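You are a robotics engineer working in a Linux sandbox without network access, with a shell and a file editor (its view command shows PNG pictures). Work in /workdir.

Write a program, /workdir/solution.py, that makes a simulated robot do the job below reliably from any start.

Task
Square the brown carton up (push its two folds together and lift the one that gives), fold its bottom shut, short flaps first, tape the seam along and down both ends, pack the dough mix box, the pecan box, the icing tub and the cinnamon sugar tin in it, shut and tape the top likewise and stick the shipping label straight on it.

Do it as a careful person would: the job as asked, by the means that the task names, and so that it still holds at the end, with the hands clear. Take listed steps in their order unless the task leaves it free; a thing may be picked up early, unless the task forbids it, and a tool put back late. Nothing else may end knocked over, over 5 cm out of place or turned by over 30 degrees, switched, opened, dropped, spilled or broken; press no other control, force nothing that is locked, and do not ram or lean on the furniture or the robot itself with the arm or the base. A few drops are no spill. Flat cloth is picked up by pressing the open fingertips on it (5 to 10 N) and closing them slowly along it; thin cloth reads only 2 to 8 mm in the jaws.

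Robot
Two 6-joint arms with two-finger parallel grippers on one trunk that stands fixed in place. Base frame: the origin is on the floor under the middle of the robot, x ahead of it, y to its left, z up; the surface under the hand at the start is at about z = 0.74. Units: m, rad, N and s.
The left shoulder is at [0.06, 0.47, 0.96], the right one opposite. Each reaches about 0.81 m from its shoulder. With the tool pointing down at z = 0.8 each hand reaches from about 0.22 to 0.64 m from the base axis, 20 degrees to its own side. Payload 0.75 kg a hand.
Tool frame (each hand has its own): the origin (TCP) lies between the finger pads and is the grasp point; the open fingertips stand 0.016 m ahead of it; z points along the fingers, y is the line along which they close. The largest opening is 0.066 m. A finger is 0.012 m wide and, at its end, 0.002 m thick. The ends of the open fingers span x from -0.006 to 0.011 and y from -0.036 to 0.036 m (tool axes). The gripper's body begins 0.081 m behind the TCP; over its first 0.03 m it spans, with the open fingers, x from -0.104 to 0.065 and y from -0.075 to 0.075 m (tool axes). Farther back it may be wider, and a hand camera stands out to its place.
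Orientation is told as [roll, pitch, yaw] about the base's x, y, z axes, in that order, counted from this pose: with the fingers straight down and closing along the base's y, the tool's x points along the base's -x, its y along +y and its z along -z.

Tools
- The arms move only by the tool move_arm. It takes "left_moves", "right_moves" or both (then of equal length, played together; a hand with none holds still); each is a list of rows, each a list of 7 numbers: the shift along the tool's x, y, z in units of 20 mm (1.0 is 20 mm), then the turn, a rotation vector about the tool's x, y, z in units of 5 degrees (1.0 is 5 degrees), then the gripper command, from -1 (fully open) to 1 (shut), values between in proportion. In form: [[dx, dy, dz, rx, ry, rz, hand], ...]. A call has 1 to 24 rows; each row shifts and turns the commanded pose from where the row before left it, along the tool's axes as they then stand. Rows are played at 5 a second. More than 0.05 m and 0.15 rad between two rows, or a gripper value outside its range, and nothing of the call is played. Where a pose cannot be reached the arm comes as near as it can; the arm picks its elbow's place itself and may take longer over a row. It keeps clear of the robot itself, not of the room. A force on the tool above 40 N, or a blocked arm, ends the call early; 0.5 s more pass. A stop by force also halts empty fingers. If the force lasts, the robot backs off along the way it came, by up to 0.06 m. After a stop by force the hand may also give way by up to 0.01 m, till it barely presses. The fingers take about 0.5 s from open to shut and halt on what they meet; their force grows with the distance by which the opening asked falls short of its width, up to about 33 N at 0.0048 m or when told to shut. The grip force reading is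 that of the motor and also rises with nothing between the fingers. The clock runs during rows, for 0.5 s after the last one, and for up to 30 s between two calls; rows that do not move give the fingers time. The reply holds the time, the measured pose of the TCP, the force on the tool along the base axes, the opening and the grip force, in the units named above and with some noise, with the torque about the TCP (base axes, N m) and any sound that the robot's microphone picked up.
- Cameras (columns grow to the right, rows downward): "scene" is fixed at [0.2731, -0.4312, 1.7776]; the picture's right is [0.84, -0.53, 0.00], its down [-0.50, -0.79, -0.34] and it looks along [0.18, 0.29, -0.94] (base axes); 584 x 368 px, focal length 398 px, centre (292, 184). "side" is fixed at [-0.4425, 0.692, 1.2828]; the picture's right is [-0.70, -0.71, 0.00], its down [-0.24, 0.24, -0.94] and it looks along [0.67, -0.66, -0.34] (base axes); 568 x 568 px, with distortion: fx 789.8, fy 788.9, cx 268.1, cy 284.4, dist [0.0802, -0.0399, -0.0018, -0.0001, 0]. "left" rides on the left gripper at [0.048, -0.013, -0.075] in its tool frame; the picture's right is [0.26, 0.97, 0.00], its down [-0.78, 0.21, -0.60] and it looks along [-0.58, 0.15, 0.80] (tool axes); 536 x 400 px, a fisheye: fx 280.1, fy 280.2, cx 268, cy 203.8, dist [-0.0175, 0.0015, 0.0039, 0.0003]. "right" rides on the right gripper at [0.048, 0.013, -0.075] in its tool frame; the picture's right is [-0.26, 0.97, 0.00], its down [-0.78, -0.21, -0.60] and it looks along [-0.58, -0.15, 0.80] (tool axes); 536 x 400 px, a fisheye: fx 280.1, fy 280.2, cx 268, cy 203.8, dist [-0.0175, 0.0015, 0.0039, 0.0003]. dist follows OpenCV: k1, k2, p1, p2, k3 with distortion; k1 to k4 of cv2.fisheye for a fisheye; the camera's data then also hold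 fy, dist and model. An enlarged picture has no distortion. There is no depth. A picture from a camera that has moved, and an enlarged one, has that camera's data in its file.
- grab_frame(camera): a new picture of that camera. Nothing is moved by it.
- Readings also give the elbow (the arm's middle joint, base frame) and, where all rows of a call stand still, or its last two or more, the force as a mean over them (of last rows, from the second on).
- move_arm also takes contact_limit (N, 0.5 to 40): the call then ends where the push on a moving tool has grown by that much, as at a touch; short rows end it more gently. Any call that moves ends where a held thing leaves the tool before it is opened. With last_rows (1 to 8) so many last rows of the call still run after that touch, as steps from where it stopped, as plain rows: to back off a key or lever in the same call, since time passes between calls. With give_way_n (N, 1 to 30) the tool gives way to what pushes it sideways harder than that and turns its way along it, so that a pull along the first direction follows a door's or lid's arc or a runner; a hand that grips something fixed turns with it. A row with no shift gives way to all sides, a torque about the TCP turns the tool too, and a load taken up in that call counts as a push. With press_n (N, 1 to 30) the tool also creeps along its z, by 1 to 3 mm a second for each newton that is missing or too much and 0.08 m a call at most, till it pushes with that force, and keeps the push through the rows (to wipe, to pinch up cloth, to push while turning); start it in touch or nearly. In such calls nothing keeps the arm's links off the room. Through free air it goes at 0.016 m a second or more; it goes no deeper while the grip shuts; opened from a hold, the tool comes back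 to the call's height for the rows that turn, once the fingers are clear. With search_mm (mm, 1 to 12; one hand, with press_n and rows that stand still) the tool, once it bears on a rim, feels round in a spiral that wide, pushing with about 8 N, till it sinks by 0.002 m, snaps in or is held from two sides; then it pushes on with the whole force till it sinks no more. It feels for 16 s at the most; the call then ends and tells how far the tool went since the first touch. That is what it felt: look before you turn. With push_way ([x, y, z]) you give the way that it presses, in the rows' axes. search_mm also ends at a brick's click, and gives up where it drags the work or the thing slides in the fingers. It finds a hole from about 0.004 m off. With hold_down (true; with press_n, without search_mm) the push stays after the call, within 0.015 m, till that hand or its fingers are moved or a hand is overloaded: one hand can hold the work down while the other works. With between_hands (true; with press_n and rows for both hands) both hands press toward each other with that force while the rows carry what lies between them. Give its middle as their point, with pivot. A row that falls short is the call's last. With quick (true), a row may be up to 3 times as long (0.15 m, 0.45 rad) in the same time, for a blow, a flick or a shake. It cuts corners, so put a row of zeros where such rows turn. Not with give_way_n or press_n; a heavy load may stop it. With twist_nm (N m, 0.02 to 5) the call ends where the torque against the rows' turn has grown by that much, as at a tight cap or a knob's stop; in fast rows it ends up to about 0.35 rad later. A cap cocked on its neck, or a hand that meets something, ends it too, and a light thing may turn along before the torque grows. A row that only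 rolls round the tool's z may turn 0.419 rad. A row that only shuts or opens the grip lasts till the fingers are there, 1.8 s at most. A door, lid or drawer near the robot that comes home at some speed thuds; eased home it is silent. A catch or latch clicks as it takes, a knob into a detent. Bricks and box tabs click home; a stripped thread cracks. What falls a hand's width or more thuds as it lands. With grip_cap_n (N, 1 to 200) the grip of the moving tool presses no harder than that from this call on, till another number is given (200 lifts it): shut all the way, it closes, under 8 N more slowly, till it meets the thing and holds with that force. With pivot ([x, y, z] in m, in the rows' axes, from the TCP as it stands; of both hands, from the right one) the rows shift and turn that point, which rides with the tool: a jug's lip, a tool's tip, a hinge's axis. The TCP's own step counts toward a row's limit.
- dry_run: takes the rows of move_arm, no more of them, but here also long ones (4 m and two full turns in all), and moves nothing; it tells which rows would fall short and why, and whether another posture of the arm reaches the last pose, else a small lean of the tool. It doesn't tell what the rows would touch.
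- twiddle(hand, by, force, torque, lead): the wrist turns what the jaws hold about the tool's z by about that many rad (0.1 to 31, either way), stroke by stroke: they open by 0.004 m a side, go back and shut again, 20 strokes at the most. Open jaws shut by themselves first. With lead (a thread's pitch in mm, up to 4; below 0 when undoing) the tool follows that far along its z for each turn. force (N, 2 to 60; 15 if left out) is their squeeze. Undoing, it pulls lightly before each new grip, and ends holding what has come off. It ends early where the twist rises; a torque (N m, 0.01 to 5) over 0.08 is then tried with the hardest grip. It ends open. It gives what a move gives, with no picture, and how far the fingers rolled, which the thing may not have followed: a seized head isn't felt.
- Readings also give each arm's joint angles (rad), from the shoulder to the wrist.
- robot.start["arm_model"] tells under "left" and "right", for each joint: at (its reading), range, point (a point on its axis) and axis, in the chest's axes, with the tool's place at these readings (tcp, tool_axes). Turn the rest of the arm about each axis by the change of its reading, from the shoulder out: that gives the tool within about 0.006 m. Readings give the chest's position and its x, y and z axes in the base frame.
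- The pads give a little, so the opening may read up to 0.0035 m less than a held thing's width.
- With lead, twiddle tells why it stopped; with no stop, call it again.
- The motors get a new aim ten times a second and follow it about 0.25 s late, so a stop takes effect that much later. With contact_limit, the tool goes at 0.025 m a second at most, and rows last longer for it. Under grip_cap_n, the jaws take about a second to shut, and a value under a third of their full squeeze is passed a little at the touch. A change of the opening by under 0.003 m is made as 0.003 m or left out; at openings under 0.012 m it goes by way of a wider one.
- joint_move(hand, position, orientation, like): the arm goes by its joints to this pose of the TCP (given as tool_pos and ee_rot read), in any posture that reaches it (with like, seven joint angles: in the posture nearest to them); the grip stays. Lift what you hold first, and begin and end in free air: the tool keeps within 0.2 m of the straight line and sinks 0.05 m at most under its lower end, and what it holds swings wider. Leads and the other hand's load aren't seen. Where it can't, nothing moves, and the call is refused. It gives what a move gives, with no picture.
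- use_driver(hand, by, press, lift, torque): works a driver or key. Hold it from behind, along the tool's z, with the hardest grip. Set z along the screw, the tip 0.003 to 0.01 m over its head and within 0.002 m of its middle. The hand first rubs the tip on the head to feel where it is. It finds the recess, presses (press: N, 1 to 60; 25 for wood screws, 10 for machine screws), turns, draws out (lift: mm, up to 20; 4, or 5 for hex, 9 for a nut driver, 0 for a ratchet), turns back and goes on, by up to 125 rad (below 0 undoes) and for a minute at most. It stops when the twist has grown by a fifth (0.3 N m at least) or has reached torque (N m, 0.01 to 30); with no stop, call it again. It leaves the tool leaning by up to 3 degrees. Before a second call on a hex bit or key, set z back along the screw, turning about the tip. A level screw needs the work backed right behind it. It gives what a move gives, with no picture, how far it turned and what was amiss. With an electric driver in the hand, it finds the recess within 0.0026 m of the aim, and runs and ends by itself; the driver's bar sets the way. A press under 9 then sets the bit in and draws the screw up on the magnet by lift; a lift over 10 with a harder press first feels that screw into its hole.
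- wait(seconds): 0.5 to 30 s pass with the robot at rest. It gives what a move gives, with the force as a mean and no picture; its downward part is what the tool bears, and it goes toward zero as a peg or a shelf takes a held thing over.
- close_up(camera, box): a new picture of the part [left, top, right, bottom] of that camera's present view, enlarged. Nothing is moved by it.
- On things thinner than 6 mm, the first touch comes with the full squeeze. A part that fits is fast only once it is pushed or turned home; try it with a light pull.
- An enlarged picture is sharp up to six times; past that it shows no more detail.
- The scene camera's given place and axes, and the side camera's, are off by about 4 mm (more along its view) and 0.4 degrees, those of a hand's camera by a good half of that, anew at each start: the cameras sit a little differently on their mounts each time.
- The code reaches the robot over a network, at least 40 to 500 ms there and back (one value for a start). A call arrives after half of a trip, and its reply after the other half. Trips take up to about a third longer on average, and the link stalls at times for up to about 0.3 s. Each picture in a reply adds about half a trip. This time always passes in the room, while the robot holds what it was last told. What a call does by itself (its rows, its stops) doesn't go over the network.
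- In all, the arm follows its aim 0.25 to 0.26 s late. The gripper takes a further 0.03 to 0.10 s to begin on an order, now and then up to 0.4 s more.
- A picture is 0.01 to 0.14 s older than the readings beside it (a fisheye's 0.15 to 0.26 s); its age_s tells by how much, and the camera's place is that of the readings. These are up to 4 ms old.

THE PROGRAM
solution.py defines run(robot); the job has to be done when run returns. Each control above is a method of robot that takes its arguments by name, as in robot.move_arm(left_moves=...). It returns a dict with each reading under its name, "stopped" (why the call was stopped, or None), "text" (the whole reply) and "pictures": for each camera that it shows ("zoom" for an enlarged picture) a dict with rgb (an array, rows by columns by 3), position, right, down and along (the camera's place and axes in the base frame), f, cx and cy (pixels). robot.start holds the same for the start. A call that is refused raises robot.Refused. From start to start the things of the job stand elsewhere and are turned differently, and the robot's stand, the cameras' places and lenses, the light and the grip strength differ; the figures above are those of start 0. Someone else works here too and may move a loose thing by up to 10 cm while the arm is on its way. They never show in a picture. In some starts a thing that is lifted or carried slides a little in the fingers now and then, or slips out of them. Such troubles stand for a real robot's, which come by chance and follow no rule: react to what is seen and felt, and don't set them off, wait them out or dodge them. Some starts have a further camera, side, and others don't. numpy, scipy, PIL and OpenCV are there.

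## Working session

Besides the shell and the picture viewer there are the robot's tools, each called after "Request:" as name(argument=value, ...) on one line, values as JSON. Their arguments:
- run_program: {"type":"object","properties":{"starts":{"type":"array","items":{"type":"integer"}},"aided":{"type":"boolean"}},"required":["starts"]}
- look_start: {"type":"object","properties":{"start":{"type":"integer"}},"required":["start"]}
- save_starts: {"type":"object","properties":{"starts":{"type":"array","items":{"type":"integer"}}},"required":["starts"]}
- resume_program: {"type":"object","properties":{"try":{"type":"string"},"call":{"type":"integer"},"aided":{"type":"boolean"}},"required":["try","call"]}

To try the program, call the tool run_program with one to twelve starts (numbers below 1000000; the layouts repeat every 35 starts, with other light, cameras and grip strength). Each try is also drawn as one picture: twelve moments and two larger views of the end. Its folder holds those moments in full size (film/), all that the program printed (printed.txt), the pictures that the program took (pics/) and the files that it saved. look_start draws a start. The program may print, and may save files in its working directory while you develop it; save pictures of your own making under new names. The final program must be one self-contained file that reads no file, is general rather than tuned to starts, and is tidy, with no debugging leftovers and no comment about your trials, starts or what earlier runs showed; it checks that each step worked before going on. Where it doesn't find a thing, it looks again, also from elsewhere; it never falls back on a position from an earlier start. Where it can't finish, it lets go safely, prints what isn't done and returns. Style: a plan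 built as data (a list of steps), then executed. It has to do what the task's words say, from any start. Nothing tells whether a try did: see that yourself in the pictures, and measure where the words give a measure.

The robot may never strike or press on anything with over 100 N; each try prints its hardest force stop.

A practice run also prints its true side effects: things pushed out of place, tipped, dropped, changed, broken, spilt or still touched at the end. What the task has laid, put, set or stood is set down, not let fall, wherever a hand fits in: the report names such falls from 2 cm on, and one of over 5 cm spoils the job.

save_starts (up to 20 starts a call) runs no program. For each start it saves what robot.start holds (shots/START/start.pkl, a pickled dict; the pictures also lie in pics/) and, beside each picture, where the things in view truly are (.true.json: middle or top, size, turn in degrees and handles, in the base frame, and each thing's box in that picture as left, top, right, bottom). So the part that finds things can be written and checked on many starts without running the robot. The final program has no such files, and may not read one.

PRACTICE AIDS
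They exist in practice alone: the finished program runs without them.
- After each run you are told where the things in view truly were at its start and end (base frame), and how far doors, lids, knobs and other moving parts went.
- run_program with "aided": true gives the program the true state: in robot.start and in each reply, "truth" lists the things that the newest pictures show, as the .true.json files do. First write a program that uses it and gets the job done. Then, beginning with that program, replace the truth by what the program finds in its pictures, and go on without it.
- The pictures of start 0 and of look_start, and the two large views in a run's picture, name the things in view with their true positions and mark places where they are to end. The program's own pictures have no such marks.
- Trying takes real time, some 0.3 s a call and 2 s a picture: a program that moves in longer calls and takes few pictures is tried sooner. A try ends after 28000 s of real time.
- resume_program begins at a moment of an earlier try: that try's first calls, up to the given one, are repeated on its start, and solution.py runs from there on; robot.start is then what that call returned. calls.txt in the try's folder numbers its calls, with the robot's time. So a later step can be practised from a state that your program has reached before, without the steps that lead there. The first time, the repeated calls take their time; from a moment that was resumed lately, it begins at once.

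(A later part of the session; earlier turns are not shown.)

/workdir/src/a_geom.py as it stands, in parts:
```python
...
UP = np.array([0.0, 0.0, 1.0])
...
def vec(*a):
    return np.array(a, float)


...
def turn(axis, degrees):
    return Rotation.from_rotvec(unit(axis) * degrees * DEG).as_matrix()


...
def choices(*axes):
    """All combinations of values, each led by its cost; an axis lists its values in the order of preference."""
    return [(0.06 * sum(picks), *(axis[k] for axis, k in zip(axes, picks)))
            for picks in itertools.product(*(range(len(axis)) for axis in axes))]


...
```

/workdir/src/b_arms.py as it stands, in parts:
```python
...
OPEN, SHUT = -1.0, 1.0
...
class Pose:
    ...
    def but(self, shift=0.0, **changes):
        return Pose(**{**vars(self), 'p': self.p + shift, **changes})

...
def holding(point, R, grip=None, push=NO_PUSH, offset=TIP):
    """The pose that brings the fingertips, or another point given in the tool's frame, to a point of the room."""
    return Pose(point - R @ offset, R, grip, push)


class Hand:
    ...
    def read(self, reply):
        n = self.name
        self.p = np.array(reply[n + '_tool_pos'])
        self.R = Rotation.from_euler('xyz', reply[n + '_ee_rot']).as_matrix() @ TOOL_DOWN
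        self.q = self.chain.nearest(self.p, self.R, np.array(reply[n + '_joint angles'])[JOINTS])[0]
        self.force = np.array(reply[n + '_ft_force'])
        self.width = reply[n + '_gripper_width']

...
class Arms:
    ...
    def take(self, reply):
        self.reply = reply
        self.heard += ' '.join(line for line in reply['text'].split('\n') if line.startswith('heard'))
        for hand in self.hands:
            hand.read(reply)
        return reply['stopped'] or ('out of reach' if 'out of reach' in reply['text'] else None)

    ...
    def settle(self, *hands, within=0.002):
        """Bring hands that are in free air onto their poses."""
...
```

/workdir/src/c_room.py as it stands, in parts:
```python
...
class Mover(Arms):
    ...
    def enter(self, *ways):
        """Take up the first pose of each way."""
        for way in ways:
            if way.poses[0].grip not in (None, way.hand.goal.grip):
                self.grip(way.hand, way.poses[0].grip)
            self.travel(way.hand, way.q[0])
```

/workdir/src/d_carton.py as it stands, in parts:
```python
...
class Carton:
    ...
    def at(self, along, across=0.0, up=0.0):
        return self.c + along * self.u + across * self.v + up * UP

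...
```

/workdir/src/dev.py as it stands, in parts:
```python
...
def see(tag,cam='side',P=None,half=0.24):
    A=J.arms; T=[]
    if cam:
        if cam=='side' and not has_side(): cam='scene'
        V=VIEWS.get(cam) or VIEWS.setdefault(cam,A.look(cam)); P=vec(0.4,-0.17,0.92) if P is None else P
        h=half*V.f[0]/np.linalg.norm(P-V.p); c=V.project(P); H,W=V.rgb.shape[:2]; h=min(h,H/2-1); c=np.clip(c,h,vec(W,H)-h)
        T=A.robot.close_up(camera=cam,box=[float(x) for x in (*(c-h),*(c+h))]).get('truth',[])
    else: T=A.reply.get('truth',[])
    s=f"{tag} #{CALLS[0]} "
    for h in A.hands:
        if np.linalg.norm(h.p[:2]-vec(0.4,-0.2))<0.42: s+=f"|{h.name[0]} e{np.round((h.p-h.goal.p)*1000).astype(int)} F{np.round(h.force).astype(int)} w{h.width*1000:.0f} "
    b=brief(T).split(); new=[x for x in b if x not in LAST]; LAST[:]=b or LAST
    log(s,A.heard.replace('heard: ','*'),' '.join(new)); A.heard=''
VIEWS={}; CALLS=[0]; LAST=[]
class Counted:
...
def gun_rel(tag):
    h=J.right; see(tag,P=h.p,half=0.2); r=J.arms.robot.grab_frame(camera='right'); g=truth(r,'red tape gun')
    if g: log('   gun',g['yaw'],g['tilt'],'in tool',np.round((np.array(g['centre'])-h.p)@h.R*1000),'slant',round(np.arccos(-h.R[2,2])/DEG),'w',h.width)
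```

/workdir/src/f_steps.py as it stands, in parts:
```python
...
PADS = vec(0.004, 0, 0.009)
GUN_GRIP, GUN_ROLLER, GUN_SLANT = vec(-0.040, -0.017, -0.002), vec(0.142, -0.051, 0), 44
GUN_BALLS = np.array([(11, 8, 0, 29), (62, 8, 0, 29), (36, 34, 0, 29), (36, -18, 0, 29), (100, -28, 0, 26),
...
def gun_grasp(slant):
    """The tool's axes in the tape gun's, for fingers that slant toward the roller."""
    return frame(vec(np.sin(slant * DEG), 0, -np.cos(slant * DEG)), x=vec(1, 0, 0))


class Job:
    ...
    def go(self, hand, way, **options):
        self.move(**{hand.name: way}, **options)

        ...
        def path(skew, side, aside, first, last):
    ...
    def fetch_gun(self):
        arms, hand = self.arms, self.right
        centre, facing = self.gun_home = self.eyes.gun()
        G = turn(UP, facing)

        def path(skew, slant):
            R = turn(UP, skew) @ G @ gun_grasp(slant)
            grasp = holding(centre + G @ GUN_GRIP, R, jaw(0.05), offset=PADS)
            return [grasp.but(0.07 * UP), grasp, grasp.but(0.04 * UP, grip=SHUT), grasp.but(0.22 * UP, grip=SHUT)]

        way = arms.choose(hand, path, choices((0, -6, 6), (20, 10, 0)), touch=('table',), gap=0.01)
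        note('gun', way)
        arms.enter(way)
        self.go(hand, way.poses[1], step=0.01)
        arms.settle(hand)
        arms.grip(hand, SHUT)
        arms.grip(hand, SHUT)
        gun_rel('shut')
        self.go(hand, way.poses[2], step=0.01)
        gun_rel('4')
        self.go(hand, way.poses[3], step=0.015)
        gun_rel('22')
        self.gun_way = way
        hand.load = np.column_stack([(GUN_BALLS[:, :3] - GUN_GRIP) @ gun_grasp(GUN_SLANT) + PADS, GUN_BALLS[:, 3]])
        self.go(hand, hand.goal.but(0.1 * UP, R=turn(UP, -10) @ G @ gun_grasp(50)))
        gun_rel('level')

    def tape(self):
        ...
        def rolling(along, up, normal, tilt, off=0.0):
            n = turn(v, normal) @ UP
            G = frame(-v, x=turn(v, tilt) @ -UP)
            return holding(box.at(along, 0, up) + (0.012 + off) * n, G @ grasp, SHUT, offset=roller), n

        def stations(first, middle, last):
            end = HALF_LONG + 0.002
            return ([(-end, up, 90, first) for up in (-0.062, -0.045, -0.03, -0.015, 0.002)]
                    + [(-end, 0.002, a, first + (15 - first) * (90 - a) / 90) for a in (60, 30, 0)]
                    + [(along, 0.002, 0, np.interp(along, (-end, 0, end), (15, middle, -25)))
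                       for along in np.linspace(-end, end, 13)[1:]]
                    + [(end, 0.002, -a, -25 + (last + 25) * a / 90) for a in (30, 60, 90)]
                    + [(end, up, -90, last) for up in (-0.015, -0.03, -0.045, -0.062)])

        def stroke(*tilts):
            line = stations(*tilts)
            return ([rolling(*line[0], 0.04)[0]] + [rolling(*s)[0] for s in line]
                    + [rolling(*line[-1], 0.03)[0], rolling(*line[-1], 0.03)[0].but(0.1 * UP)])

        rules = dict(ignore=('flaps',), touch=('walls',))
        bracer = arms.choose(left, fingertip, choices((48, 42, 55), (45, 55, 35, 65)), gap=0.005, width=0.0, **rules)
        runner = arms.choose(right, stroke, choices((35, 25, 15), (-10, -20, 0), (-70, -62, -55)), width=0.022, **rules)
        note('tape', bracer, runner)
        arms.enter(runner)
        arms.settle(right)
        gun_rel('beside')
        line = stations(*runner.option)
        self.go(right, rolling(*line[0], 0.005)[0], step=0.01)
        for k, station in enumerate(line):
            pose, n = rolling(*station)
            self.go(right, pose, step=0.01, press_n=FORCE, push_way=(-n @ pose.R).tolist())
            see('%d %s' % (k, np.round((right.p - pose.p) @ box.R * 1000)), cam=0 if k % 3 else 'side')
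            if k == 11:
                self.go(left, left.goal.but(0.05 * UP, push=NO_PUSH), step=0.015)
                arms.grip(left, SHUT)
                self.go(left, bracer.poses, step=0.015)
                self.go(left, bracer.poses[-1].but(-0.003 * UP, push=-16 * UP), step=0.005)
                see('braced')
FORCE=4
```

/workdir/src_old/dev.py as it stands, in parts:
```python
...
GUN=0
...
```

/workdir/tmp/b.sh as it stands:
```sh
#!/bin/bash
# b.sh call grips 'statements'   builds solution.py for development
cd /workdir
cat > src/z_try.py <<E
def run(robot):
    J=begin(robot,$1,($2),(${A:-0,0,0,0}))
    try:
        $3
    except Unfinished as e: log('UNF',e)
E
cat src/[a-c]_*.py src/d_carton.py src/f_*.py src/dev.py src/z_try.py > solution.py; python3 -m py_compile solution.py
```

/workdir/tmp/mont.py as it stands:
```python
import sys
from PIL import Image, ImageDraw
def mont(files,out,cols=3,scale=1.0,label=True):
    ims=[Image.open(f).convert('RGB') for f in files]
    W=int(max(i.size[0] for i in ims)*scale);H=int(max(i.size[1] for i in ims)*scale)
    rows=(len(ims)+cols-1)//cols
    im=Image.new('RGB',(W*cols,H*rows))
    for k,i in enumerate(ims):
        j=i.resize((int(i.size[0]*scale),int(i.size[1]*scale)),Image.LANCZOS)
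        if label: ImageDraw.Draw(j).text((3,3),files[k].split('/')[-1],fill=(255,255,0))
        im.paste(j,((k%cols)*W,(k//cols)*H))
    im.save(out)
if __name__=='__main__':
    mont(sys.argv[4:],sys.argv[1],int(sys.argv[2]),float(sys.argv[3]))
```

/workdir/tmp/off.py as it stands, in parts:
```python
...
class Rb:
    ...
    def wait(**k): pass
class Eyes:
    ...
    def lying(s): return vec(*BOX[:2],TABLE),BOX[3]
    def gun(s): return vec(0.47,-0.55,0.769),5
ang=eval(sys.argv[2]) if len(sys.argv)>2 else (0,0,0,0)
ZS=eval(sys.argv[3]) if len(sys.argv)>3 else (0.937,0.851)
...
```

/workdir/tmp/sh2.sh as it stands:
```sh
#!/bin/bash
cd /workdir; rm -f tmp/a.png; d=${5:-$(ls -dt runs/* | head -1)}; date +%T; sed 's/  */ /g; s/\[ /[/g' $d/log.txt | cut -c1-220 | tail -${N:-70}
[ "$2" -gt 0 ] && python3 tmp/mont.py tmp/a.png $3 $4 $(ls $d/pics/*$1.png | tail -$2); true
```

```bash
cd /workdir && python3 - <<'E'
s=open('/workdir/src/f_steps.py').read()
s=s.replace("""        def path(skew, slant):
            R = turn(UP, skew) @ G @ gun_grasp(slant)""","""        def path(skew, roll, slant):
            R = G @ turn(UP, skew) @ turn(vec(1, 0, 0), roll) @ gun_grasp(slant)""").replace("choices((0, -6, 6), (20, 10, 0)), touch","choices((0, -7, 7, -14, 14), (0, -6, 6), (15, 5)), touch")
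s=s.replace("grasp.but(0.22 * UP, grip=SHUT)]","grasp.but(0.16 * UP, grip=SHUT)]")
s=s.replace("""        self.go(hand, hand.goal.but(0.1 * UP, R=turn(UP, -10) @ G @ gun_grasp(50)))
""","""        self.go(hand, hand.goal.but(0.14 * UP, R=hand.goal.R @ turn(vec(0, 1, 0), 35)))
""")
open('/workdir/src/f_steps.py','w').write(s)
s=open('/workdir/tmp/off.py').read()
s=s.replace("def gun(s): return vec(0.47,-0.55,0.769),5","def gun(s): return GUN").replace("ang=eval(","GUN=vec(0.47,-0.55,0.769),5\ndef gun_rel(*a): pass\nang=eval(")
open('/workdir/tmp/off.py','w').write(s)
E
A=90,90,90,90 tmp/b.sh 137 '"hold",SHUT' 'J.model(J.eyes.standing(J.box)); J.fetch_gun(); J.tape()'; W=3000 C='[(0.43,-0.196,57)]' python3 tmp/off.py '
for x,y,a in ((0.468,-0.492,-6),(0.43,-0.44,0),(0.55,-0.5,10),(0.45,-0.72,20),(0.5,-0.6,5),(0.43,-0.6,-6),(0.55,-0.68,0),(0.48,-0.47,0)):
    GUN=vec(x,y,0.769),a; J.right.load=NO_LOAD; J.fetch_gun()' 90,90,90,90 [0.937]
```

```text
(0.43, -0.196, 0.937, 57) gun (-14,-6,15)1.7 gun (-14,-6,5)1.7 gun (0,0,15)1.9 gun (0,0,15)2.0 gun (0,0,15)2.0 gun (0,6,15)1.9 gun (0,0,15)2.0 gun (7,6,15)1.7 | apart 278 gun 0.3s
```

Request:
resume_program(try="055_start24", call=137, aided=true)

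```text
start 24: the program ran to its end; ended at 237 s after 65 calls; force stops 0; side effects: tape gun is still touched; kit carton back bottom is still touched; kit carton front bottom is still touched; picture: runs/060_start24/film.png
truly, at the start (base frame, m): brown carton middle [0.382, -0.01, 0.742], turned -92.0 degrees; dough mix box middle [0.395, 0.377, 0.779], turned -72.0 degrees; brown carton inside top [0.332, -0.008, 0.828], turned -92.0 degrees; pecan box middle [0.33, 0.262, 0.771], turned -72.0 degrees; icing tub middle [0.302, 0.378, 0.774], turned -75.0 degrees; cinnamon sugar tin middle [0.424, 0.265, 0.78], turned -75.0 degrees; shipping label middle [0.524, 0.175, 0.815], turned -99.0 degrees; brown carton left wall middle [0.383, 0.026, 0.749], turned to 2.0 degrees (shut 90.0, open 0.0); brown carton left bottom flap middle [0.288, 0.029, 0.749], turned to 0.0 degrees (shut 90.0, open 0.0); brown carton front bottom flap middle [0.283, -0.006, 0.742], turned to 0.0 degrees (shut 90.0, open 0.0); packing board middle [0.361, 0.323, 0.742], turned -75.0 degrees; brown carton back wall middle [0.375, -0.179, 0.752], turned to 178.0 degrees (shut 90.0, open 0.0); brown carton back bottom flap middle [0.277, -0.176, 0.752], turned to 0.0 degrees (shut 90.0, open 0.0); brown carton left top flap middle [0.478, 0.022, 0.749], turned to 0.0 degrees (shut 90.0, open 0.0); brown carton front top flap middle [0.481, -0.013, 0.742], turned to 0.0 degrees (shut 90.0, open 0.0); brown carton back top flap middle [0.474, -0.183, 0.752], turned to 0.0 degrees (shut 90.0, open 0.0)
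truly, at the end (base frame, m): brown carton middle [0.304, -0.12, 0.881], turned -39.0 degrees; dough mix box middle [0.395, 0.377, 0.779], turned -72.0 degrees; brown carton inside top [0.359, -0.052, 0.931], turned -39.0 degrees; pecan box middle [0.33, 0.262, 0.771], turned -72.0 degrees; icing tub middle [0.302, 0.378, 0.774], turned -75.0 degrees; cinnamon sugar tin middle [0.424, 0.265, 0.78], turned -75.0 degrees; shipping label middle [0.524, 0.175, 0.815], turned -99.0 degrees; brown carton right bottom flap middle [0.423, -0.103, 0.933], turned to 89.7 degrees (shut 90.0, open 0.0); red tape gun middle [0.443, -0.219, 1.025], turned -12.0 degrees; brown carton back bottom flap middle [0.391, -0.022, 0.94], turned to 86.5 degrees (shut 90.0, open 0.0); brown carton front bottom flap middle [0.326, -0.093, 0.963], turned to 53.4 degrees (shut 90.0, open 0.0); brown carton right wall middle [0.456, -0.131, 0.881], turned to 87.7 degrees (shut 90.0, open 0.0); brown carton back wall middle [0.418, 0.011, 0.881], turned to 92.3 degrees (shut 90.0, open 0.0); brown carton left bottom flap middle [0.299, -0.006, 0.934], turned to 89.4 degrees (shut 90.0, open 0.0); brown carton front top flap middle [0.305, -0.119, 0.783], turned to 2.4 degrees (shut 90.0, open 0.0); brown carton left wall middle [0.266, 0.022, 0.881], turned to 87.7 degrees (shut 90.0, open 0.0)
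truly, parts that move: brown carton left wall turns from 90 (shut) to 0 (open) degrees: 2 at the start, 2 to 92.1 on the way, 87.7 at the end; brown carton left bottom flap turns from 90 (shut) to 0 (open) degrees: 0 at the start, 0 to 90 on the way, 89.4 at the end; brown carton front bottom flap turns from 90 (shut) to 0 (open) degrees: 0 at the start, 0 to 90.2 on the way, 53.4 at the end; brown carton back wall turns from 90 (shut) to 0 (open) degrees: 178 at the start, 87.9 to 178 on the way, 92.3 at the end; brown carton back bottom flap turns from 90 (shut) to 0 (open) degrees: 0 at the start, 0 to 90.3 on the way, 86.5 at the end; brown carton left top flap turns from 90 (shut) to 0 (open) degrees: 0 at the start, 0 to 0 on the way, -0 at the end; brown carton front top flap turns from 90 (shut) to 0 (open) degrees: 0 at the start, 0 to 2.4 on the way, 2.4 at the end; brown carton back top flap turns from 90 (shut) to 0 (open) degrees: 0 at the start, 0 to 1.5 on the way, 1.5 at the end
```

```bash
cd /workdir && tmp/sh2.sh zoom 15 5 0.5
```

```text
15:56:40
 box [0.4287 -0.1957 0.937 ] 57 [89.8, 89.8, 90.0, 89.3] top 0.937
gun r (-14, -6, 15) m1.64 q[1 9 126 -19 35 -145]
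shut #156 |l e[0 -2 11] F[-1 4 12] w66 |r e[2 -1 -1] F[-4 -1 4] w23 BOX384,-270,881/y-33/t90 Fb89 Kb90 lb90 lw92 rb90
 gun -11.0 0 in tool [38. -31. 12.] slant 16 w 0.0227
4 #159 |l e[0 -2 11] F[-2 4 14] w66 |r e[-5 -1 -6] F[2 0 -13] w22 GUN-230,-191,-142/t12
 gun -15.0 12 in tool [39. -27. 21.] slant 15 w 0.0216
22 #162 |l e[0 -2 11] F[-1 2 14] w66 |r e[-4 0 -7] F[1 0 -12] w22 GUN-235,-194,-25/t15
 gun -17.0 15 in tool [40. -21. 23.] slant 15 w 0.0216
level #165 |l e[0 -2 11] F[1 3 13] w66 |r e[-4 0 -7] F[11 2 0] w22 GUN-228,-195,128/t11
 gun -17.0 11 in tool [31. -26. 34.] slant 49 w 0.0216
 box [0.4287 -0.1958 0.937 ] 57 [89.9, 89.9, 90.2, 89.4] top 0.937
tape l (48, 45) m1.96 q[53 39 58 28 42 -38] | r (15, -10, -70) m1.85 q[-1 40 43 46 81 -52]
beside #174 |l e[0 -2 11] F[0 2 13] w66 |r e[0 0 -2] F[11 0 -7] w22 Fb90 GUN12,-263,56/t101
 gun 101.0 101 in tool [28. -18. 46.] slant 48 w 0.0216
0 [-2. 0. -5.] #178 |l e[0 -2 11] F[0 1 13] w66 |r e[-2 -2 -5] F[25 0 0] w22 GUN8,-221,52/t100
1 [-3. 5. -12.] #179 |l e[0 -2 11] F[-1 2 13] w66 |r e[-6 0 -12] F[2 0 -11] w22 GUN7,-216,61/t100
2 [-2. 8. -24.] #180 |l e[0 -2 11] F[0 1 13] w66 |r e[-8 2 -24] F[4 -1 -12] w22 GUN7,-213,65/t99
3 [-4. 9. -23.] #182 |l e[0 -2 11] F[-1 3 13] w66 |r e[-10 2 -23] F[4 0 -11] w22 GUN6,-213,81/t99
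4 [-6. 11. -25.] #183 |l e[0 -2 11] F[0 2 13] w66 |r e[-12 1 -25] F[4 -1 -12] w22 GUN4,-212,96/t99
5 [-7. 11. -26.] #184 |l e[0 -2 11] F[-1 1 14] w66 |r e[-13 0 -26] F[7 -2 -10] w22 GUN4,-210,101/t99
6 [-10. 13. -12.] #186 |l e[0 -2 11] F[-1 1 13] w66 |r e[-17 -2 -12] F[16 -1 -4] w22 GUN1,-205,120/t100
7 [-11. 10. -12.] #187 |l e[0 -2 11] F[0 1 13] w66 |r e[-15 -4 -12] F[26 -2 3] w22 GUN-0,-204,122/t100
8 [-14. 5. -21.] #188 |l e[0 -2 11] F[0 1 13] w66 |r e[-12 -9 -21] F[24 -2 2] w22 BOX384,-271,881/y-33/t90 GUN-4,-183,120/t101
9 [-11. 8. -33.] #190 |l e[0 -2 11] F[0 1 14] w66 |r e[-13 -5 -33] F[21 0 0] w23 BOX369,-260,881/y-31/t90 GUN-1,-148,115/t101
10 [-11. 7. -43.] #191 |l e[0 -2 11] F[0 2 13] w66 |r e[-12 -6 -43] F[19 0 0] w23 BOX356,-252,881/y-31/t90 GUN-1,-120,112/t101
11 [-11. 6. -54.] #192 |l e[0 -2 11] F[0 1 13] w66 |r e[-11 -6 -54] F[20 0 -1] w23 BOX342,-243,881/y-30/t90 GUN0,-89,108/t101
braced #197 |l e[-5 -5 4] F[1 -1 13] w0 |r e[-23 10 -56] F[10 3 -2] w22 BOX333,-132,881/y-44/t90 Fb48 GUN6,-64,101/t100 Kb80 lb89 lw90 rb89
12 [-9. 10. -67.] #199 |l e[-5 -5 3] F[1 0 13] w0 |r e[-13 -2 -67] F[15 1 -1] w22 GUN2,-49,96/t99 Kb81
13 [-14. -8. -71.] #200 |l e[-6 -5 3] F[1 0 14] w0 |r e[-1 -16 -71] F[17 -4 4] w22 BOX332,-133,881/y-44/t90 GUN-3,-37,98/t101
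14 [-19. -27. -74.] #201 |l e[-9 -7 3] F[-1 1 13] w0 |r e[13 -30 -74] F[21 -6 4] w23 BOX329,-134,881/y-44/t90 GUN-7,-30,99/t101
UNF a move was stopped: stopped in row 3 (right hand): the arm was blocked; the commanded pose is now the measured one
```

```bash
cd /workdir && P=runs/060_start24/pics; python3 tmp/mont.py tmp/a.png 3 0.8 $(ls $P/*right.png | tail -3) $(ls $P/*zoom.png | tail -9 | head -3)
```

```text
(no output)
```

View /workdir/tmp/a.png

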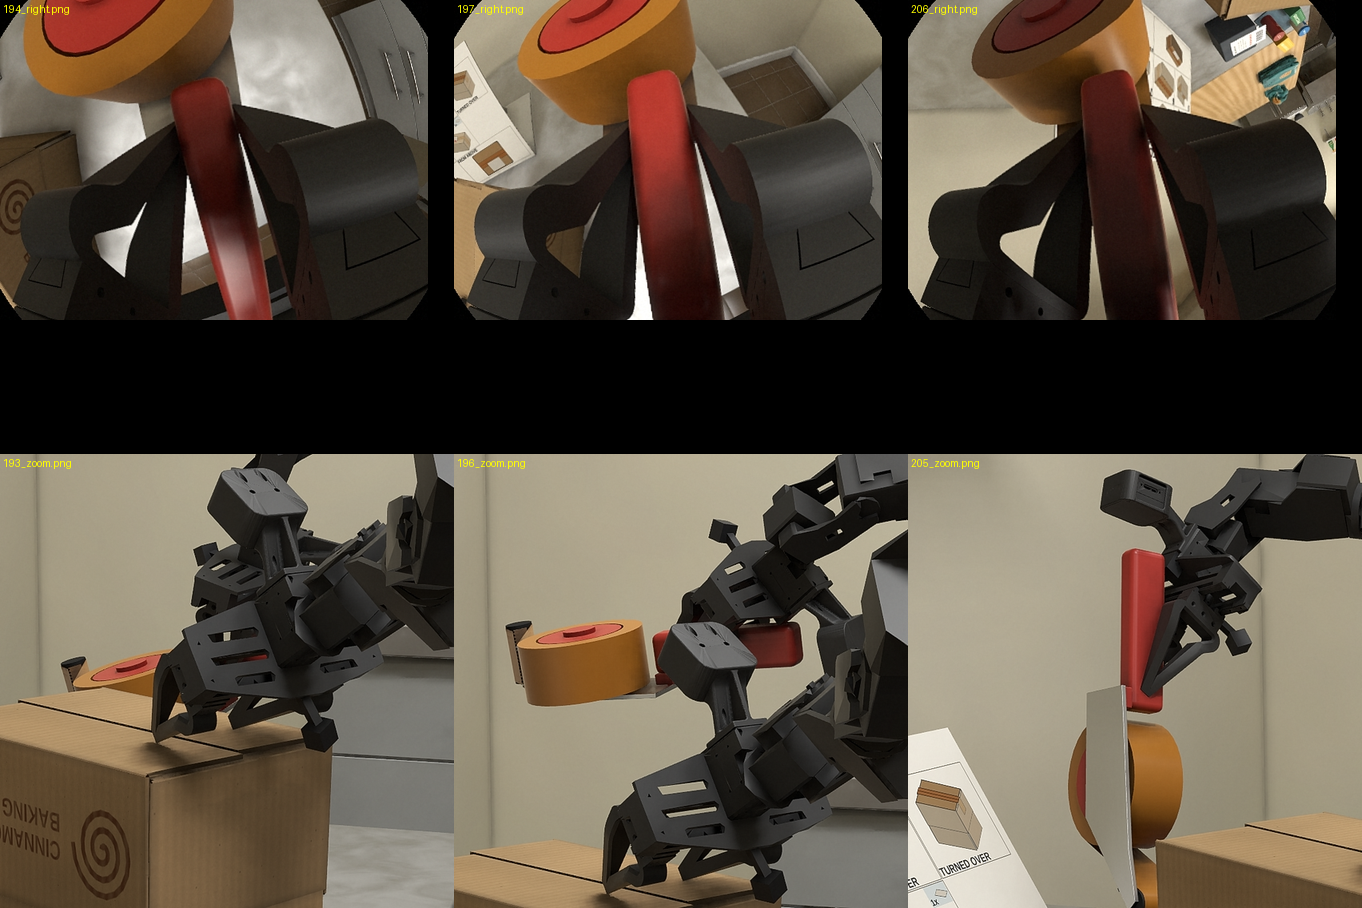

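```bash
cd /workdir
python3 - <<'E'
s=open('/workdir/src/f_steps.py').read()
s=s.replace("vec(0.142, -0.051, 0), 44","vec(0.142, -0.051, 0), 56")
s=s.replace("""        self.go(hand, hand.goal.but(0.14 * UP, R=hand.goal.R @ turn(vec(0, 1, 0), 35)))
        gun_rel('level')
""","""        self.go(hand, hand.goal.but(0.14 * UP, R=hand.goal.R @ turn(vec(0, 1, 0), 35)))
        for k in range(3):
            gun_rel('level')
            arms.take(arms.robot.wait(seconds=5))
""")
s=s.replace("return holding(box.at(along, 0, up) + (0.012 + off) * n, G @ grasp, SHUT, offset=roller), n","return holding(box.at(along, 0, up) + (0.012 + off) * n, G @ grasp, SHUT, GUN_WEIGHT * UP, roller), n")
s=s.replace("PADS = ","GUN_WEIGHT = 4\nPADS = ")
a=s.index("        for k, station in enumerate(line):"); b=s.index("            if k == 11:")
s=s[:a]+'''        shift = np.zeros(3)
        for k, station in enumerate(line):
            pose, n = rolling(*station)
            for again in range(3 if k == 0 else 1):
                self.go(right, pose.but(shift, push=pose.push - (FORCE + 3 * n[2]) * n), step=0.008)
                shift = np.clip(shift + 0.7 * n * (n @ (right.p - right.goal.p)), -0.02, 0.02)
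                see('%d %s' % (k, np.round((right.p - pose.p) @ box.R * 1000)), cam=0 if k % 3 else 'side')
'''+s[b:]
s=s.replace("FORCE=4","FORCE=6")
s=s.replace("""        arms.enter(runner)
        arms.settle(right)""","""        arms.enter(runner)
        self.go(right, runner.poses[0])
        arms.settle(right)""")
open('/workdir/src/f_steps.py','w').write(s)
s=open('/workdir/src/dev.py').read()
s=s.replace("    for h in A.hands:\n        if np.linalg","    for h in A.hands:\n        t=str(np.round((h.p-h.goal.p)*1000).astype(int))\n        if h.side>0 and np.linalg.norm(h.p-PREV[0])<0.001: continue\n        if h.side>0: PREV[0]=h.p\n        if np.linalg").replace("VIEWS={};","PREV=[0]; VIEWS={};")
open('/workdir/src/dev.py','w').write(s)
E
A=90,90,90,90 tmp/b.sh 137 '"hold",SHUT' 'J.model(J.eyes.standing(J.box)); J.fetch_gun(); J.tape()'; W=300 python3 tmp/off.py 'J.fetch_gun(); J.tape()' 90,90,90,90
```

```text
(0.4, -0.18, 0.937, 46) gun (0,0,5)1.9 tape (48,45)2.0,(25,-10,-70)1.9 | apart 26 tape 0.2s
(0.37, -0.15, 0.937, 38) gun (0,0,5)1.9 
    (35, 0, -55) fl0 room -0.64@29 q5 64@13 jump 0.41 gap 87@28 [] q[ 95  56  11 -68 115   8] 
    (35, -20, -55) fl0 room -0.64@29 q5 65@11 jump 0.41 gap 87@28 [] q[ 95  56  11 -68 115   8] 
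    (35, -10, -55) fl0 room -0.64@29 q5 65@12 jump 0.41 gap 87@28 [] q[ 95  56  11 -68 115   | apart 278 gun 0.3s
(0.37, -0.21, 0.937, 54) gun (0,0,5)1.9 tape (48,45)2.0,(25,-10,-70)1.9 | apart 26 tape 0.2s
(0.46, -0.15, 0.937, 54) gun (0,0,5)1.9 
    (15, 0, -70) fl0 room -0.47@6 q5 65@17 jump 0.31 gap 93@28 [] q[  8  48  11  34 102 -29] 
    (15, 0, -62) fl0 room -0.47@6 q5 65@17 jump 0.31 gap 104@0 [] q[  8  48  11  34 102 -29] 
    (15, 0, -55) fl0 room -0.47@6 q5 65@17 jump 0.31 gap 104@0 [] q[  8  48  11  34 102 -29] 
   | apart 278 gun 0.3s
(0.46, -0.21, 0.937, 38) gun (0,0,5)1.9 tape (55,65)1.7,(25,-10,-55)1.4 | apart -1 tape 0.2s
(0.45, -0.2, 0.937, 52) gun (0,0,5)1.9 
    (15, 0, -70) fl0 room -0.16@6 q5 63@17 jump 0.53 gap 93@28 [] q[  2  47  11  36 104 -31] 
    (15, 0, -62) fl0 room -0.16@6 q5 63@17 jump 0.53 gap 112@0 [] q[  2  47  11  36 104 -31] 
    (15, 0, -55) fl0 room -0.16@6 q5 63@17 jump 0.53 gap 112@0 [] q[  2  47  11  36 104 -31] 
   | apart 278 gun 0.3s
(0.4, -0.18, 0.851, 46) gun (0,0,5)1.9 tape (48,45)2.0,(35,-10,-62)1.9 | apart 26 tape 0.2s
(0.37, -0.15, 0.851, 38) gun (0,0,5)1.9 
    (35, 0, -55) fl0 room -0.22@29 q5 48@13 jump 0.40 gap 25@0 [] q[ 95  64  11 -65 112  16] 
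    (35, -20, -55) fl0 room -0.22@29 q5 48@11 jump 0.40 gap 25@0 [] q[ 95  64  11 -65 112  16] 
    (35, -10, -55) fl0 room -0.22@29 q5 48@12 jump 0.40 gap 25@0 [] q[ 95  64  11 -65 112  16] | apart 278 gun 0.2s
(0.37, -0.21, 0.851, 54) gun (0,0,5)1.9 tape (48,45)2.0,(35,-10,-55)1.7 | apart 25 tape 0.2s
(0.46, -0.15, 0.851, 54) gun (0,0,5)1.9 
    (15, 0, -70) fl0 room 0.03@0 q5 49@17 jump 0.47 gap 7@28 [] q[  5  58  21  34  87 -42] 
    (15, 0, -62) fl0 room 0.03@0 q5 49@17 jump 0.47 gap 29@0 [] q[  5  58  21  34  87 -42] 
    (15, 0, -55) fl0 room 0.03@0 q5 49@17 jump 0.47 gap 29@0 [] q[  5  58  21  34  87 -42] 
    (15, | apart 278 gun 0.2s
(0.46, -0.21, 0.851, 38) gun (0,0,5)1.9 tape (55,65)1.6,(35,-10,-62)1.8 | apart 4 tape 0.2s
(0.45, -0.2, 0.851, 52) gun (0,0,5)1.9 tape (48,45)2.0,(15,-10,-62)1.8 | apart 26 tape 0.2s
```

```bash
cd /workdir && python3 - <<'E'
s=open('/workdir/src/f_steps.py').read()
s=s.replace("""                    + [rolling(*line[-1], 0.03)[0], rolling(*line[-1], 0.03)[0].but(0.1 * UP)])""","""                    + [rolling(*line[-1], 0.01)[0]])""")
s=s.replace("choices((35, 25, 15), (-10, -20, 0), (-70, -62, -55))","choices((30, 20, 10, 2), (-10, -20), (-70, -62, -55, -48))")
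s=s.replace("first + (15 - first) * (90 - a) / 90)","first + (-5 - first) * (90 - a) / 90)").replace("(15, middle, -25)","(-5, middle, -25)").replace("[rolling(*line[0], 0.04)[0]]","[rolling(*line[0], 0.025)[0]]")
open('/workdir/src/f_steps.py','w').write(s)
E
A=90,90,90,90 tmp/b.sh 137 '"hold",SHUT' 'J.model(J.eyes.standing(J.box)); J.fetch_gun(); J.tape()'; C='[(0.429,-0.196,57),(0.37,-0.15,38),(0.46,-0.15,54),(0.45,-0.2,52)]' W=200 python3 tmp/off.py 'J.fetch_gun(); J.tape()' 90,90,90,90
```

```text
(0.429, -0.196, 0.937, 57) gun (0,0,5)1.9 tape (48,45)2.0,(2,-10,-70)1.8 | apart 26 tape 0.3s
(0.37, -0.15, 0.937, 38) gun (0,0,5)1.9 
    (30, -20, -48) fl0 room 0.07@23 q5 64@9 jump 0.30 gap 100@28 [] q[ 91  48  25 -59 108  18] 
    (30, -10, -48) fl0 room 0.07@23 q5 64@9 jump 0.30 gap 100@28 [] q[ 91  48  25 -59 10 | apart 278 gun 0.3s
(0.46, -0.15, 0.937, 54) gun (0,0,5)1.9 tape (48,45)2.0,(2,-10,-70)0.9 | apart 26 tape 0.2s
(0.45, -0.2, 0.937, 52) gun (0,0,5)1.9 tape (48,45)2.0,(2,-10,-70)1.8 | apart 26 tape 0.2s
(0.429, -0.196, 0.851, 57) gun (0,0,5)1.9 tape (48,45)2.0,(10,-10,-62)1.8 | apart 26 tape 0.2s
(0.37, -0.15, 0.851, 38) gun (0,0,5)1.9 tape (48,45)2.0,(30,-10,-48)1.8 | apart 23 tape 0.1s
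(0.46, -0.15, 0.851, 54) gun (0,0,5)1.9 tape (48,45)2.0,(10,-10,-62)1.8 | apart 26 tape 0.2s
(0.45, -0.2, 0.851, 52) gun (0,0,5)1.9 tape (48,45)2.0,(10,-10,-62)1.8 | apart 26 tape 0.2s
```

Request:
resume_program(try="055_start24", call=137, aided=true)

```text
start 24: the program ran to its end; ended at 273 s after 92 calls; force stops 0; side effects: kit carton is still touched; kit carton left is still touched; kit carton back bottom is still touched; tape gun is still touched; tape gun does not stay where it was left; picture: runs/061_start24/film.png
truly, at the start (base frame, m): brown carton middle [0.382, -0.01, 0.742], turned -92.0 degrees; dough mix box middle [0.395, 0.377, 0.779], turned -72.0 degrees; brown carton inside top [0.332, -0.008, 0.828], turned -92.0 degrees; pecan box middle [0.33, 0.262, 0.771], turned -72.0 degrees; icing tub middle [0.302, 0.378, 0.774], turned -75.0 degrees; cinnamon sugar tin middle [0.424, 0.265, 0.78], turned -75.0 degrees; shipping label middle [0.524, 0.175, 0.815], turned -99.0 degrees; brown carton left wall middle [0.383, 0.026, 0.749], turned to 2.0 degrees (shut 90.0, open 0.0); brown carton left bottom flap middle [0.288, 0.029, 0.749], turned to 0.0 degrees (shut 90.0, open 0.0); brown carton front bottom flap middle [0.283, -0.006, 0.742], turned to 0.0 degrees (shut 90.0, open 0.0); packing board middle [0.361, 0.323, 0.742], turned -75.0 degrees; brown carton back wall middle [0.375, -0.179, 0.752], turned to 178.0 degrees (shut 90.0, open 0.0); brown carton back bottom flap middle [0.277, -0.176, 0.752], turned to 0.0 degrees (shut 90.0, open 0.0); brown carton left top flap middle [0.478, 0.022, 0.749], turned to 0.0 degrees (shut 90.0, open 0.0); brown carton front top flap middle [0.481, -0.013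, 0.742], turned to 0.0 degrees (shut 90.0, open 0.0); brown carton back top flap middle [0.474, -0.183, 0.752], turned to 0.0 degrees (shut 90.0, open 0.0)
truly, at the end (base frame, m): brown carton middle [0.27, -0.19, 0.881], turned -38.0 degrees; dough mix box middle [0.395, 0.377, 0.779], turned -72.0 degrees; brown carton inside top [0.323, -0.122, 0.931], turned -38.0 degrees; pecan box middle [0.33, 0.262, 0.771], turned -72.0 degrees; icing tub middle [0.302, 0.378, 0.774], turned -75.0 degrees; cinnamon sugar tin middle [0.424, 0.265, 0.78], turned -75.0 degrees; shipping label middle [0.524, 0.175, 0.815], turned -99.0 degrees; brown carton back bottom flap middle [0.344, -0.083, 0.937], turned to 90.3 degrees (shut 90.0, open 0.0); red tape gun middle [0.24, -0.045, 0.992], turned -31.0 degrees; brown carton left bottom flap middle [0.259, -0.07, 0.933], turned to 90.0 degrees (shut 90.0, open 0.0); brown carton back wall middle [0.371, -0.049, 0.881], turned to 87.9 degrees (shut 90.0, open 0.0); brown carton left wall middle [0.224, -0.045, 0.881], turned to 92.1 degrees (shut 90.0, open 0.0); brown carton front bottom flap middle [0.296, -0.156, 0.937], turned to 89.8 degrees (shut 90.0, open 0.0); brown carton back top flap middle [0.37, -0.05, 0.783], turned to 1.2 degrees (shut 90.0, open 0.0); brown carton left top flap middle [0.224, -0.045, 0.787], turned to -0.0 degrees (shut 90.0, open 0.0); label feeder middle [0.549, 0.171, 0.777], turned -99.0 degrees
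truly, parts that move: brown carton left wall turns from 90 (shut) to 0 (open) degrees: 2 at the start, 2 to 92.1 on the way, 92.1 at the end; brown carton left bottom flap turns from 90 (shut) to 0 (open) degrees: 0 at the start, 0 to 90 on the way, 90 at the end; brown carton front bottom flap turns from 90 (shut) to 0 (open) degrees: 0 at the start, 0 to 90.2 on the way, 89.8 at the end; brown carton back wall turns from 90 (shut) to 0 (open) degrees: 178 at the start, 87.9 to 178 on the way, 87.9 at the end; brown carton back bottom flap turns from 90 (shut) to 0 (open) degrees: 0 at the start, 0 to 90.3 on the way, 90.3 at the end; brown carton left top flap turns from 90 (shut) to 0 (open) degrees: 0 at the start, 0 to 0 on the way, -0 at the end; brown carton front top flap turns from 90 (shut) to 0 (open) degrees: 0 at the start, 0 to 0.1 on the way, 0.1 at the end; brown carton back top flap turns from 90 (shut) to 0 (open) degrees: 0 at the start, 0 to 1.5 on the way, 1.2 at the end
```

```bash
cd /workdir && tmp/sh2.sh zoom 12 4 0.6
```

```text
16:00:33
 box [0.4287 -0.1957 0.937 ] 57 [89.8, 89.8, 90.0, 89.3] top 0.937
gun r (-14, -6, 15) m1.64 q[1 9 126 -19 35 -145]
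shut #156 |l e[0 -2 11] F[-2 3 13] w66 |r e[1 -1 -2] F[-6 0 6] w23 BOX384,-270,881/y-33/t90 Fb89 Kb90 lb90 lw92 rb90
 gun -11.0 0 in tool [40. -31. 12.] slant 16 w 0.023
4 #159 |r e[-5 -1 -7] F[-1 0 -13] w22 GUN-230,-192,-144/t14
 gun -16.0 14 in tool [40. -27. 22.] slant 15 w 0.0219
22 #162 |r e[-4 -1 -7] F[1 0 -12] w22 GUN-235,-195,-31/t23
 gun -19.0 23 in tool [39. -22. 29.] slant 15 w 0.0216
level #165 |r e[-4 0 -7] F[10 1 0] w22 Fb90 GUN-227,-196,130/t11
 gun -17.0 11 in tool [33. -27. 34.] slant 49 w 0.0216
level #168 |r e[-4 0 -8] F[9 0 -2] w22 GUN-227,-196,129/t11
 gun -17.0 11 in tool [33. -27. 35.] slant 49 w 0.0216
level #171 |r e[-5 0 -8] F[6 1 -2] w22 GUN-228,-196,129/t11
 gun -17.0 11 in tool [33. -26. 35.] slant 49 w 0.0216
 box [0.4287 -0.1958 0.937 ] 57 [90.0, 90.0, 90.2, 89.5] top 0.937
tape l (48, 45) m1.96 q[53 39 58 28 42 -38] | r (2, -10, -70) m1.79 q[8 27 57 27 75 -51]
beside #182 |r e[1 0 1] F[14 1 -5] w22 GUN2,-220,76/t89
 gun -57.0 89 in tool [30. -18. 44.] slant 34 w 0.0216
0 [10. 16. -4.] #186 |r e[-8 18 -4] F[22 4 1] w22 GUN13,-178,72/t89
0 [5. 19. -1.] #188 |r e[-4 9 -1] F[23 3 1] w22 BOX384,-271,881/y-33/t90 GUN8,-175,74/t89
0 [4. 21. -1.] #190 |r e[-1 5 -1] F[24 3 0] w22 GUN7,-174,75/t89
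1 [2. 23. -3.] #191 |r e[-2 4 -3] F[6 -1 -12] w22 GUN5,-172,90/t88
2 [3. 26. -1.] #192 |r e[-1 4 -1] F[2 -2 -12] w22 GUN6,-171,107/t89
3 [2. 27. -2.] #194 |r e[-1 3 -2] F[-13 -6 -14] w22 GUN6,-170,121/t89
4 [5. 27. -3.] #195 |r e[0 4 -3] F[-15 -6 -14] w22 *rip GUN8,-170,138/t89
5 [5. 27. -6.] #196 |r e[0 4 -6] F[25 3 5] w22 *rip GUN8,-163,144/t88
6 [4. 24. -6.] #198 |r e[2 0 -4] F[22 3 7] w22 GUN7,-155,151/t89
7 [-2. 17. -9.] #199 |r e[5 -9 -5] F[20 4 5] w22 GUN1,-150,152/t88
8 [-7. 7. -9.] #200 |r e[10 -19 -2] F[18 2 7] w22 *rip GUN-4,-138,155/t89
9 [-7. 7. -10.] #202 |r e[11 -19 -2] F[19 1 6] w23 BOX375,-265,881/y-32/t90 GUN-4,-118,155/t89
10 [-6. 4. -11.] #203 |r e[14 -20 -2] F[18 1 6] w23 BOX362,-255,881/y-32/t90 GUN-2,-98,155/t89
11 [-5. 5. -13.] #204 |r e[13 -19 -2] F[16 3 4] w23 BOX345,-242,881/y-32/t90 GUN-1,-75,155/t89
braced #209 |l e[3 1 0] F[8 -9 11] w0 |r e[-2 -1 -4] F[6 4 -2] w22 BOX291,-207,881/y-35/t90 GUN6,-47,147/t89
12 [-0. 14. -20.] #211 |r e[8 -10 -8] F[16 6 2] w22 GUN4,-37,143/t88
13 [1. 14. -26.] #212 |r e[9 -8 -8] F[15 7 3] w22 *rip BOX280,-199,881/y-36/t90 GUN6,-17,140/t89
14 [-1. 6. -28.] #213 |r e[15 -15 -8] F[14 4 -1] w22 BOX270,-190,881/y-38/t90 GUN4,2,140/t89
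15 [-2. -4. -28.] #215 |r e[22 -21 -8] F[17 4 0] w23 GUN4,19,144/t89
16 [-1. 14. -13.] #216 |r e[8 -10 7] F[2 0 4] w24 *rip GUN9,66,161/t89
17 [3. 22. -13.] #217 |r e[3 -3 3] F[-1 -5 -2] w23 *rip GUN12,103,161/t89
18 [3. 23. -13.] #219 |r e[2 -2 0] F[0 -7 -2] w23 *rip GUN13,134,160/t89
19 [1. 24. -14.] #220 |r e[0 -3 -1] F[0 -9 -4] w23 *rip GUN11,164,159/t89
20 [3. 12. -17.] #221 |r e[11 -8 -3] F[1 -11 -5] w22 GUN12,200,146/t89
21 [8. 2. -18.] #223 |r e[20 -7 1] F[1 -12 -1] w22 *rip GUN17,233,124/t89 lw92
22 [7. -5. -17.] #224 |r e[16 -6 3] F[2 -11 1] w22 GUN17,260,92/t89
23 [8. -12. -12.] #225 |l e[2 2 0] F[2 -3 10] w0 |r e[13 -3 8] F[-3 6 10] w23 GUN19,253,84/t89
24 [10. -18. -4.] #227 |r e[11 1 16] F[-4 5 14] w24 GUN23,249,78/t85
25 [12. -28. -7.] #228 |r e[16 0 13] F[-1 5 13] w27 *rip GUN24,240,65/t70
26 [12. -29. -3.] #229 |r e[10 4 17] F[-2 8 15] w29 GUN25,240,55/t64
```

```bash
cd /workdir && P=runs/061_start24/pics; python3 tmp/mont.py tmp/a.png 4 0.6 $(ls $P/*zoom.png | tail -12 | sed -n '1p;4p;5p;6,12p') runs/061_start24/film/$(ls runs/061_start24/film | tail -1)
```

```text
(no output)
```

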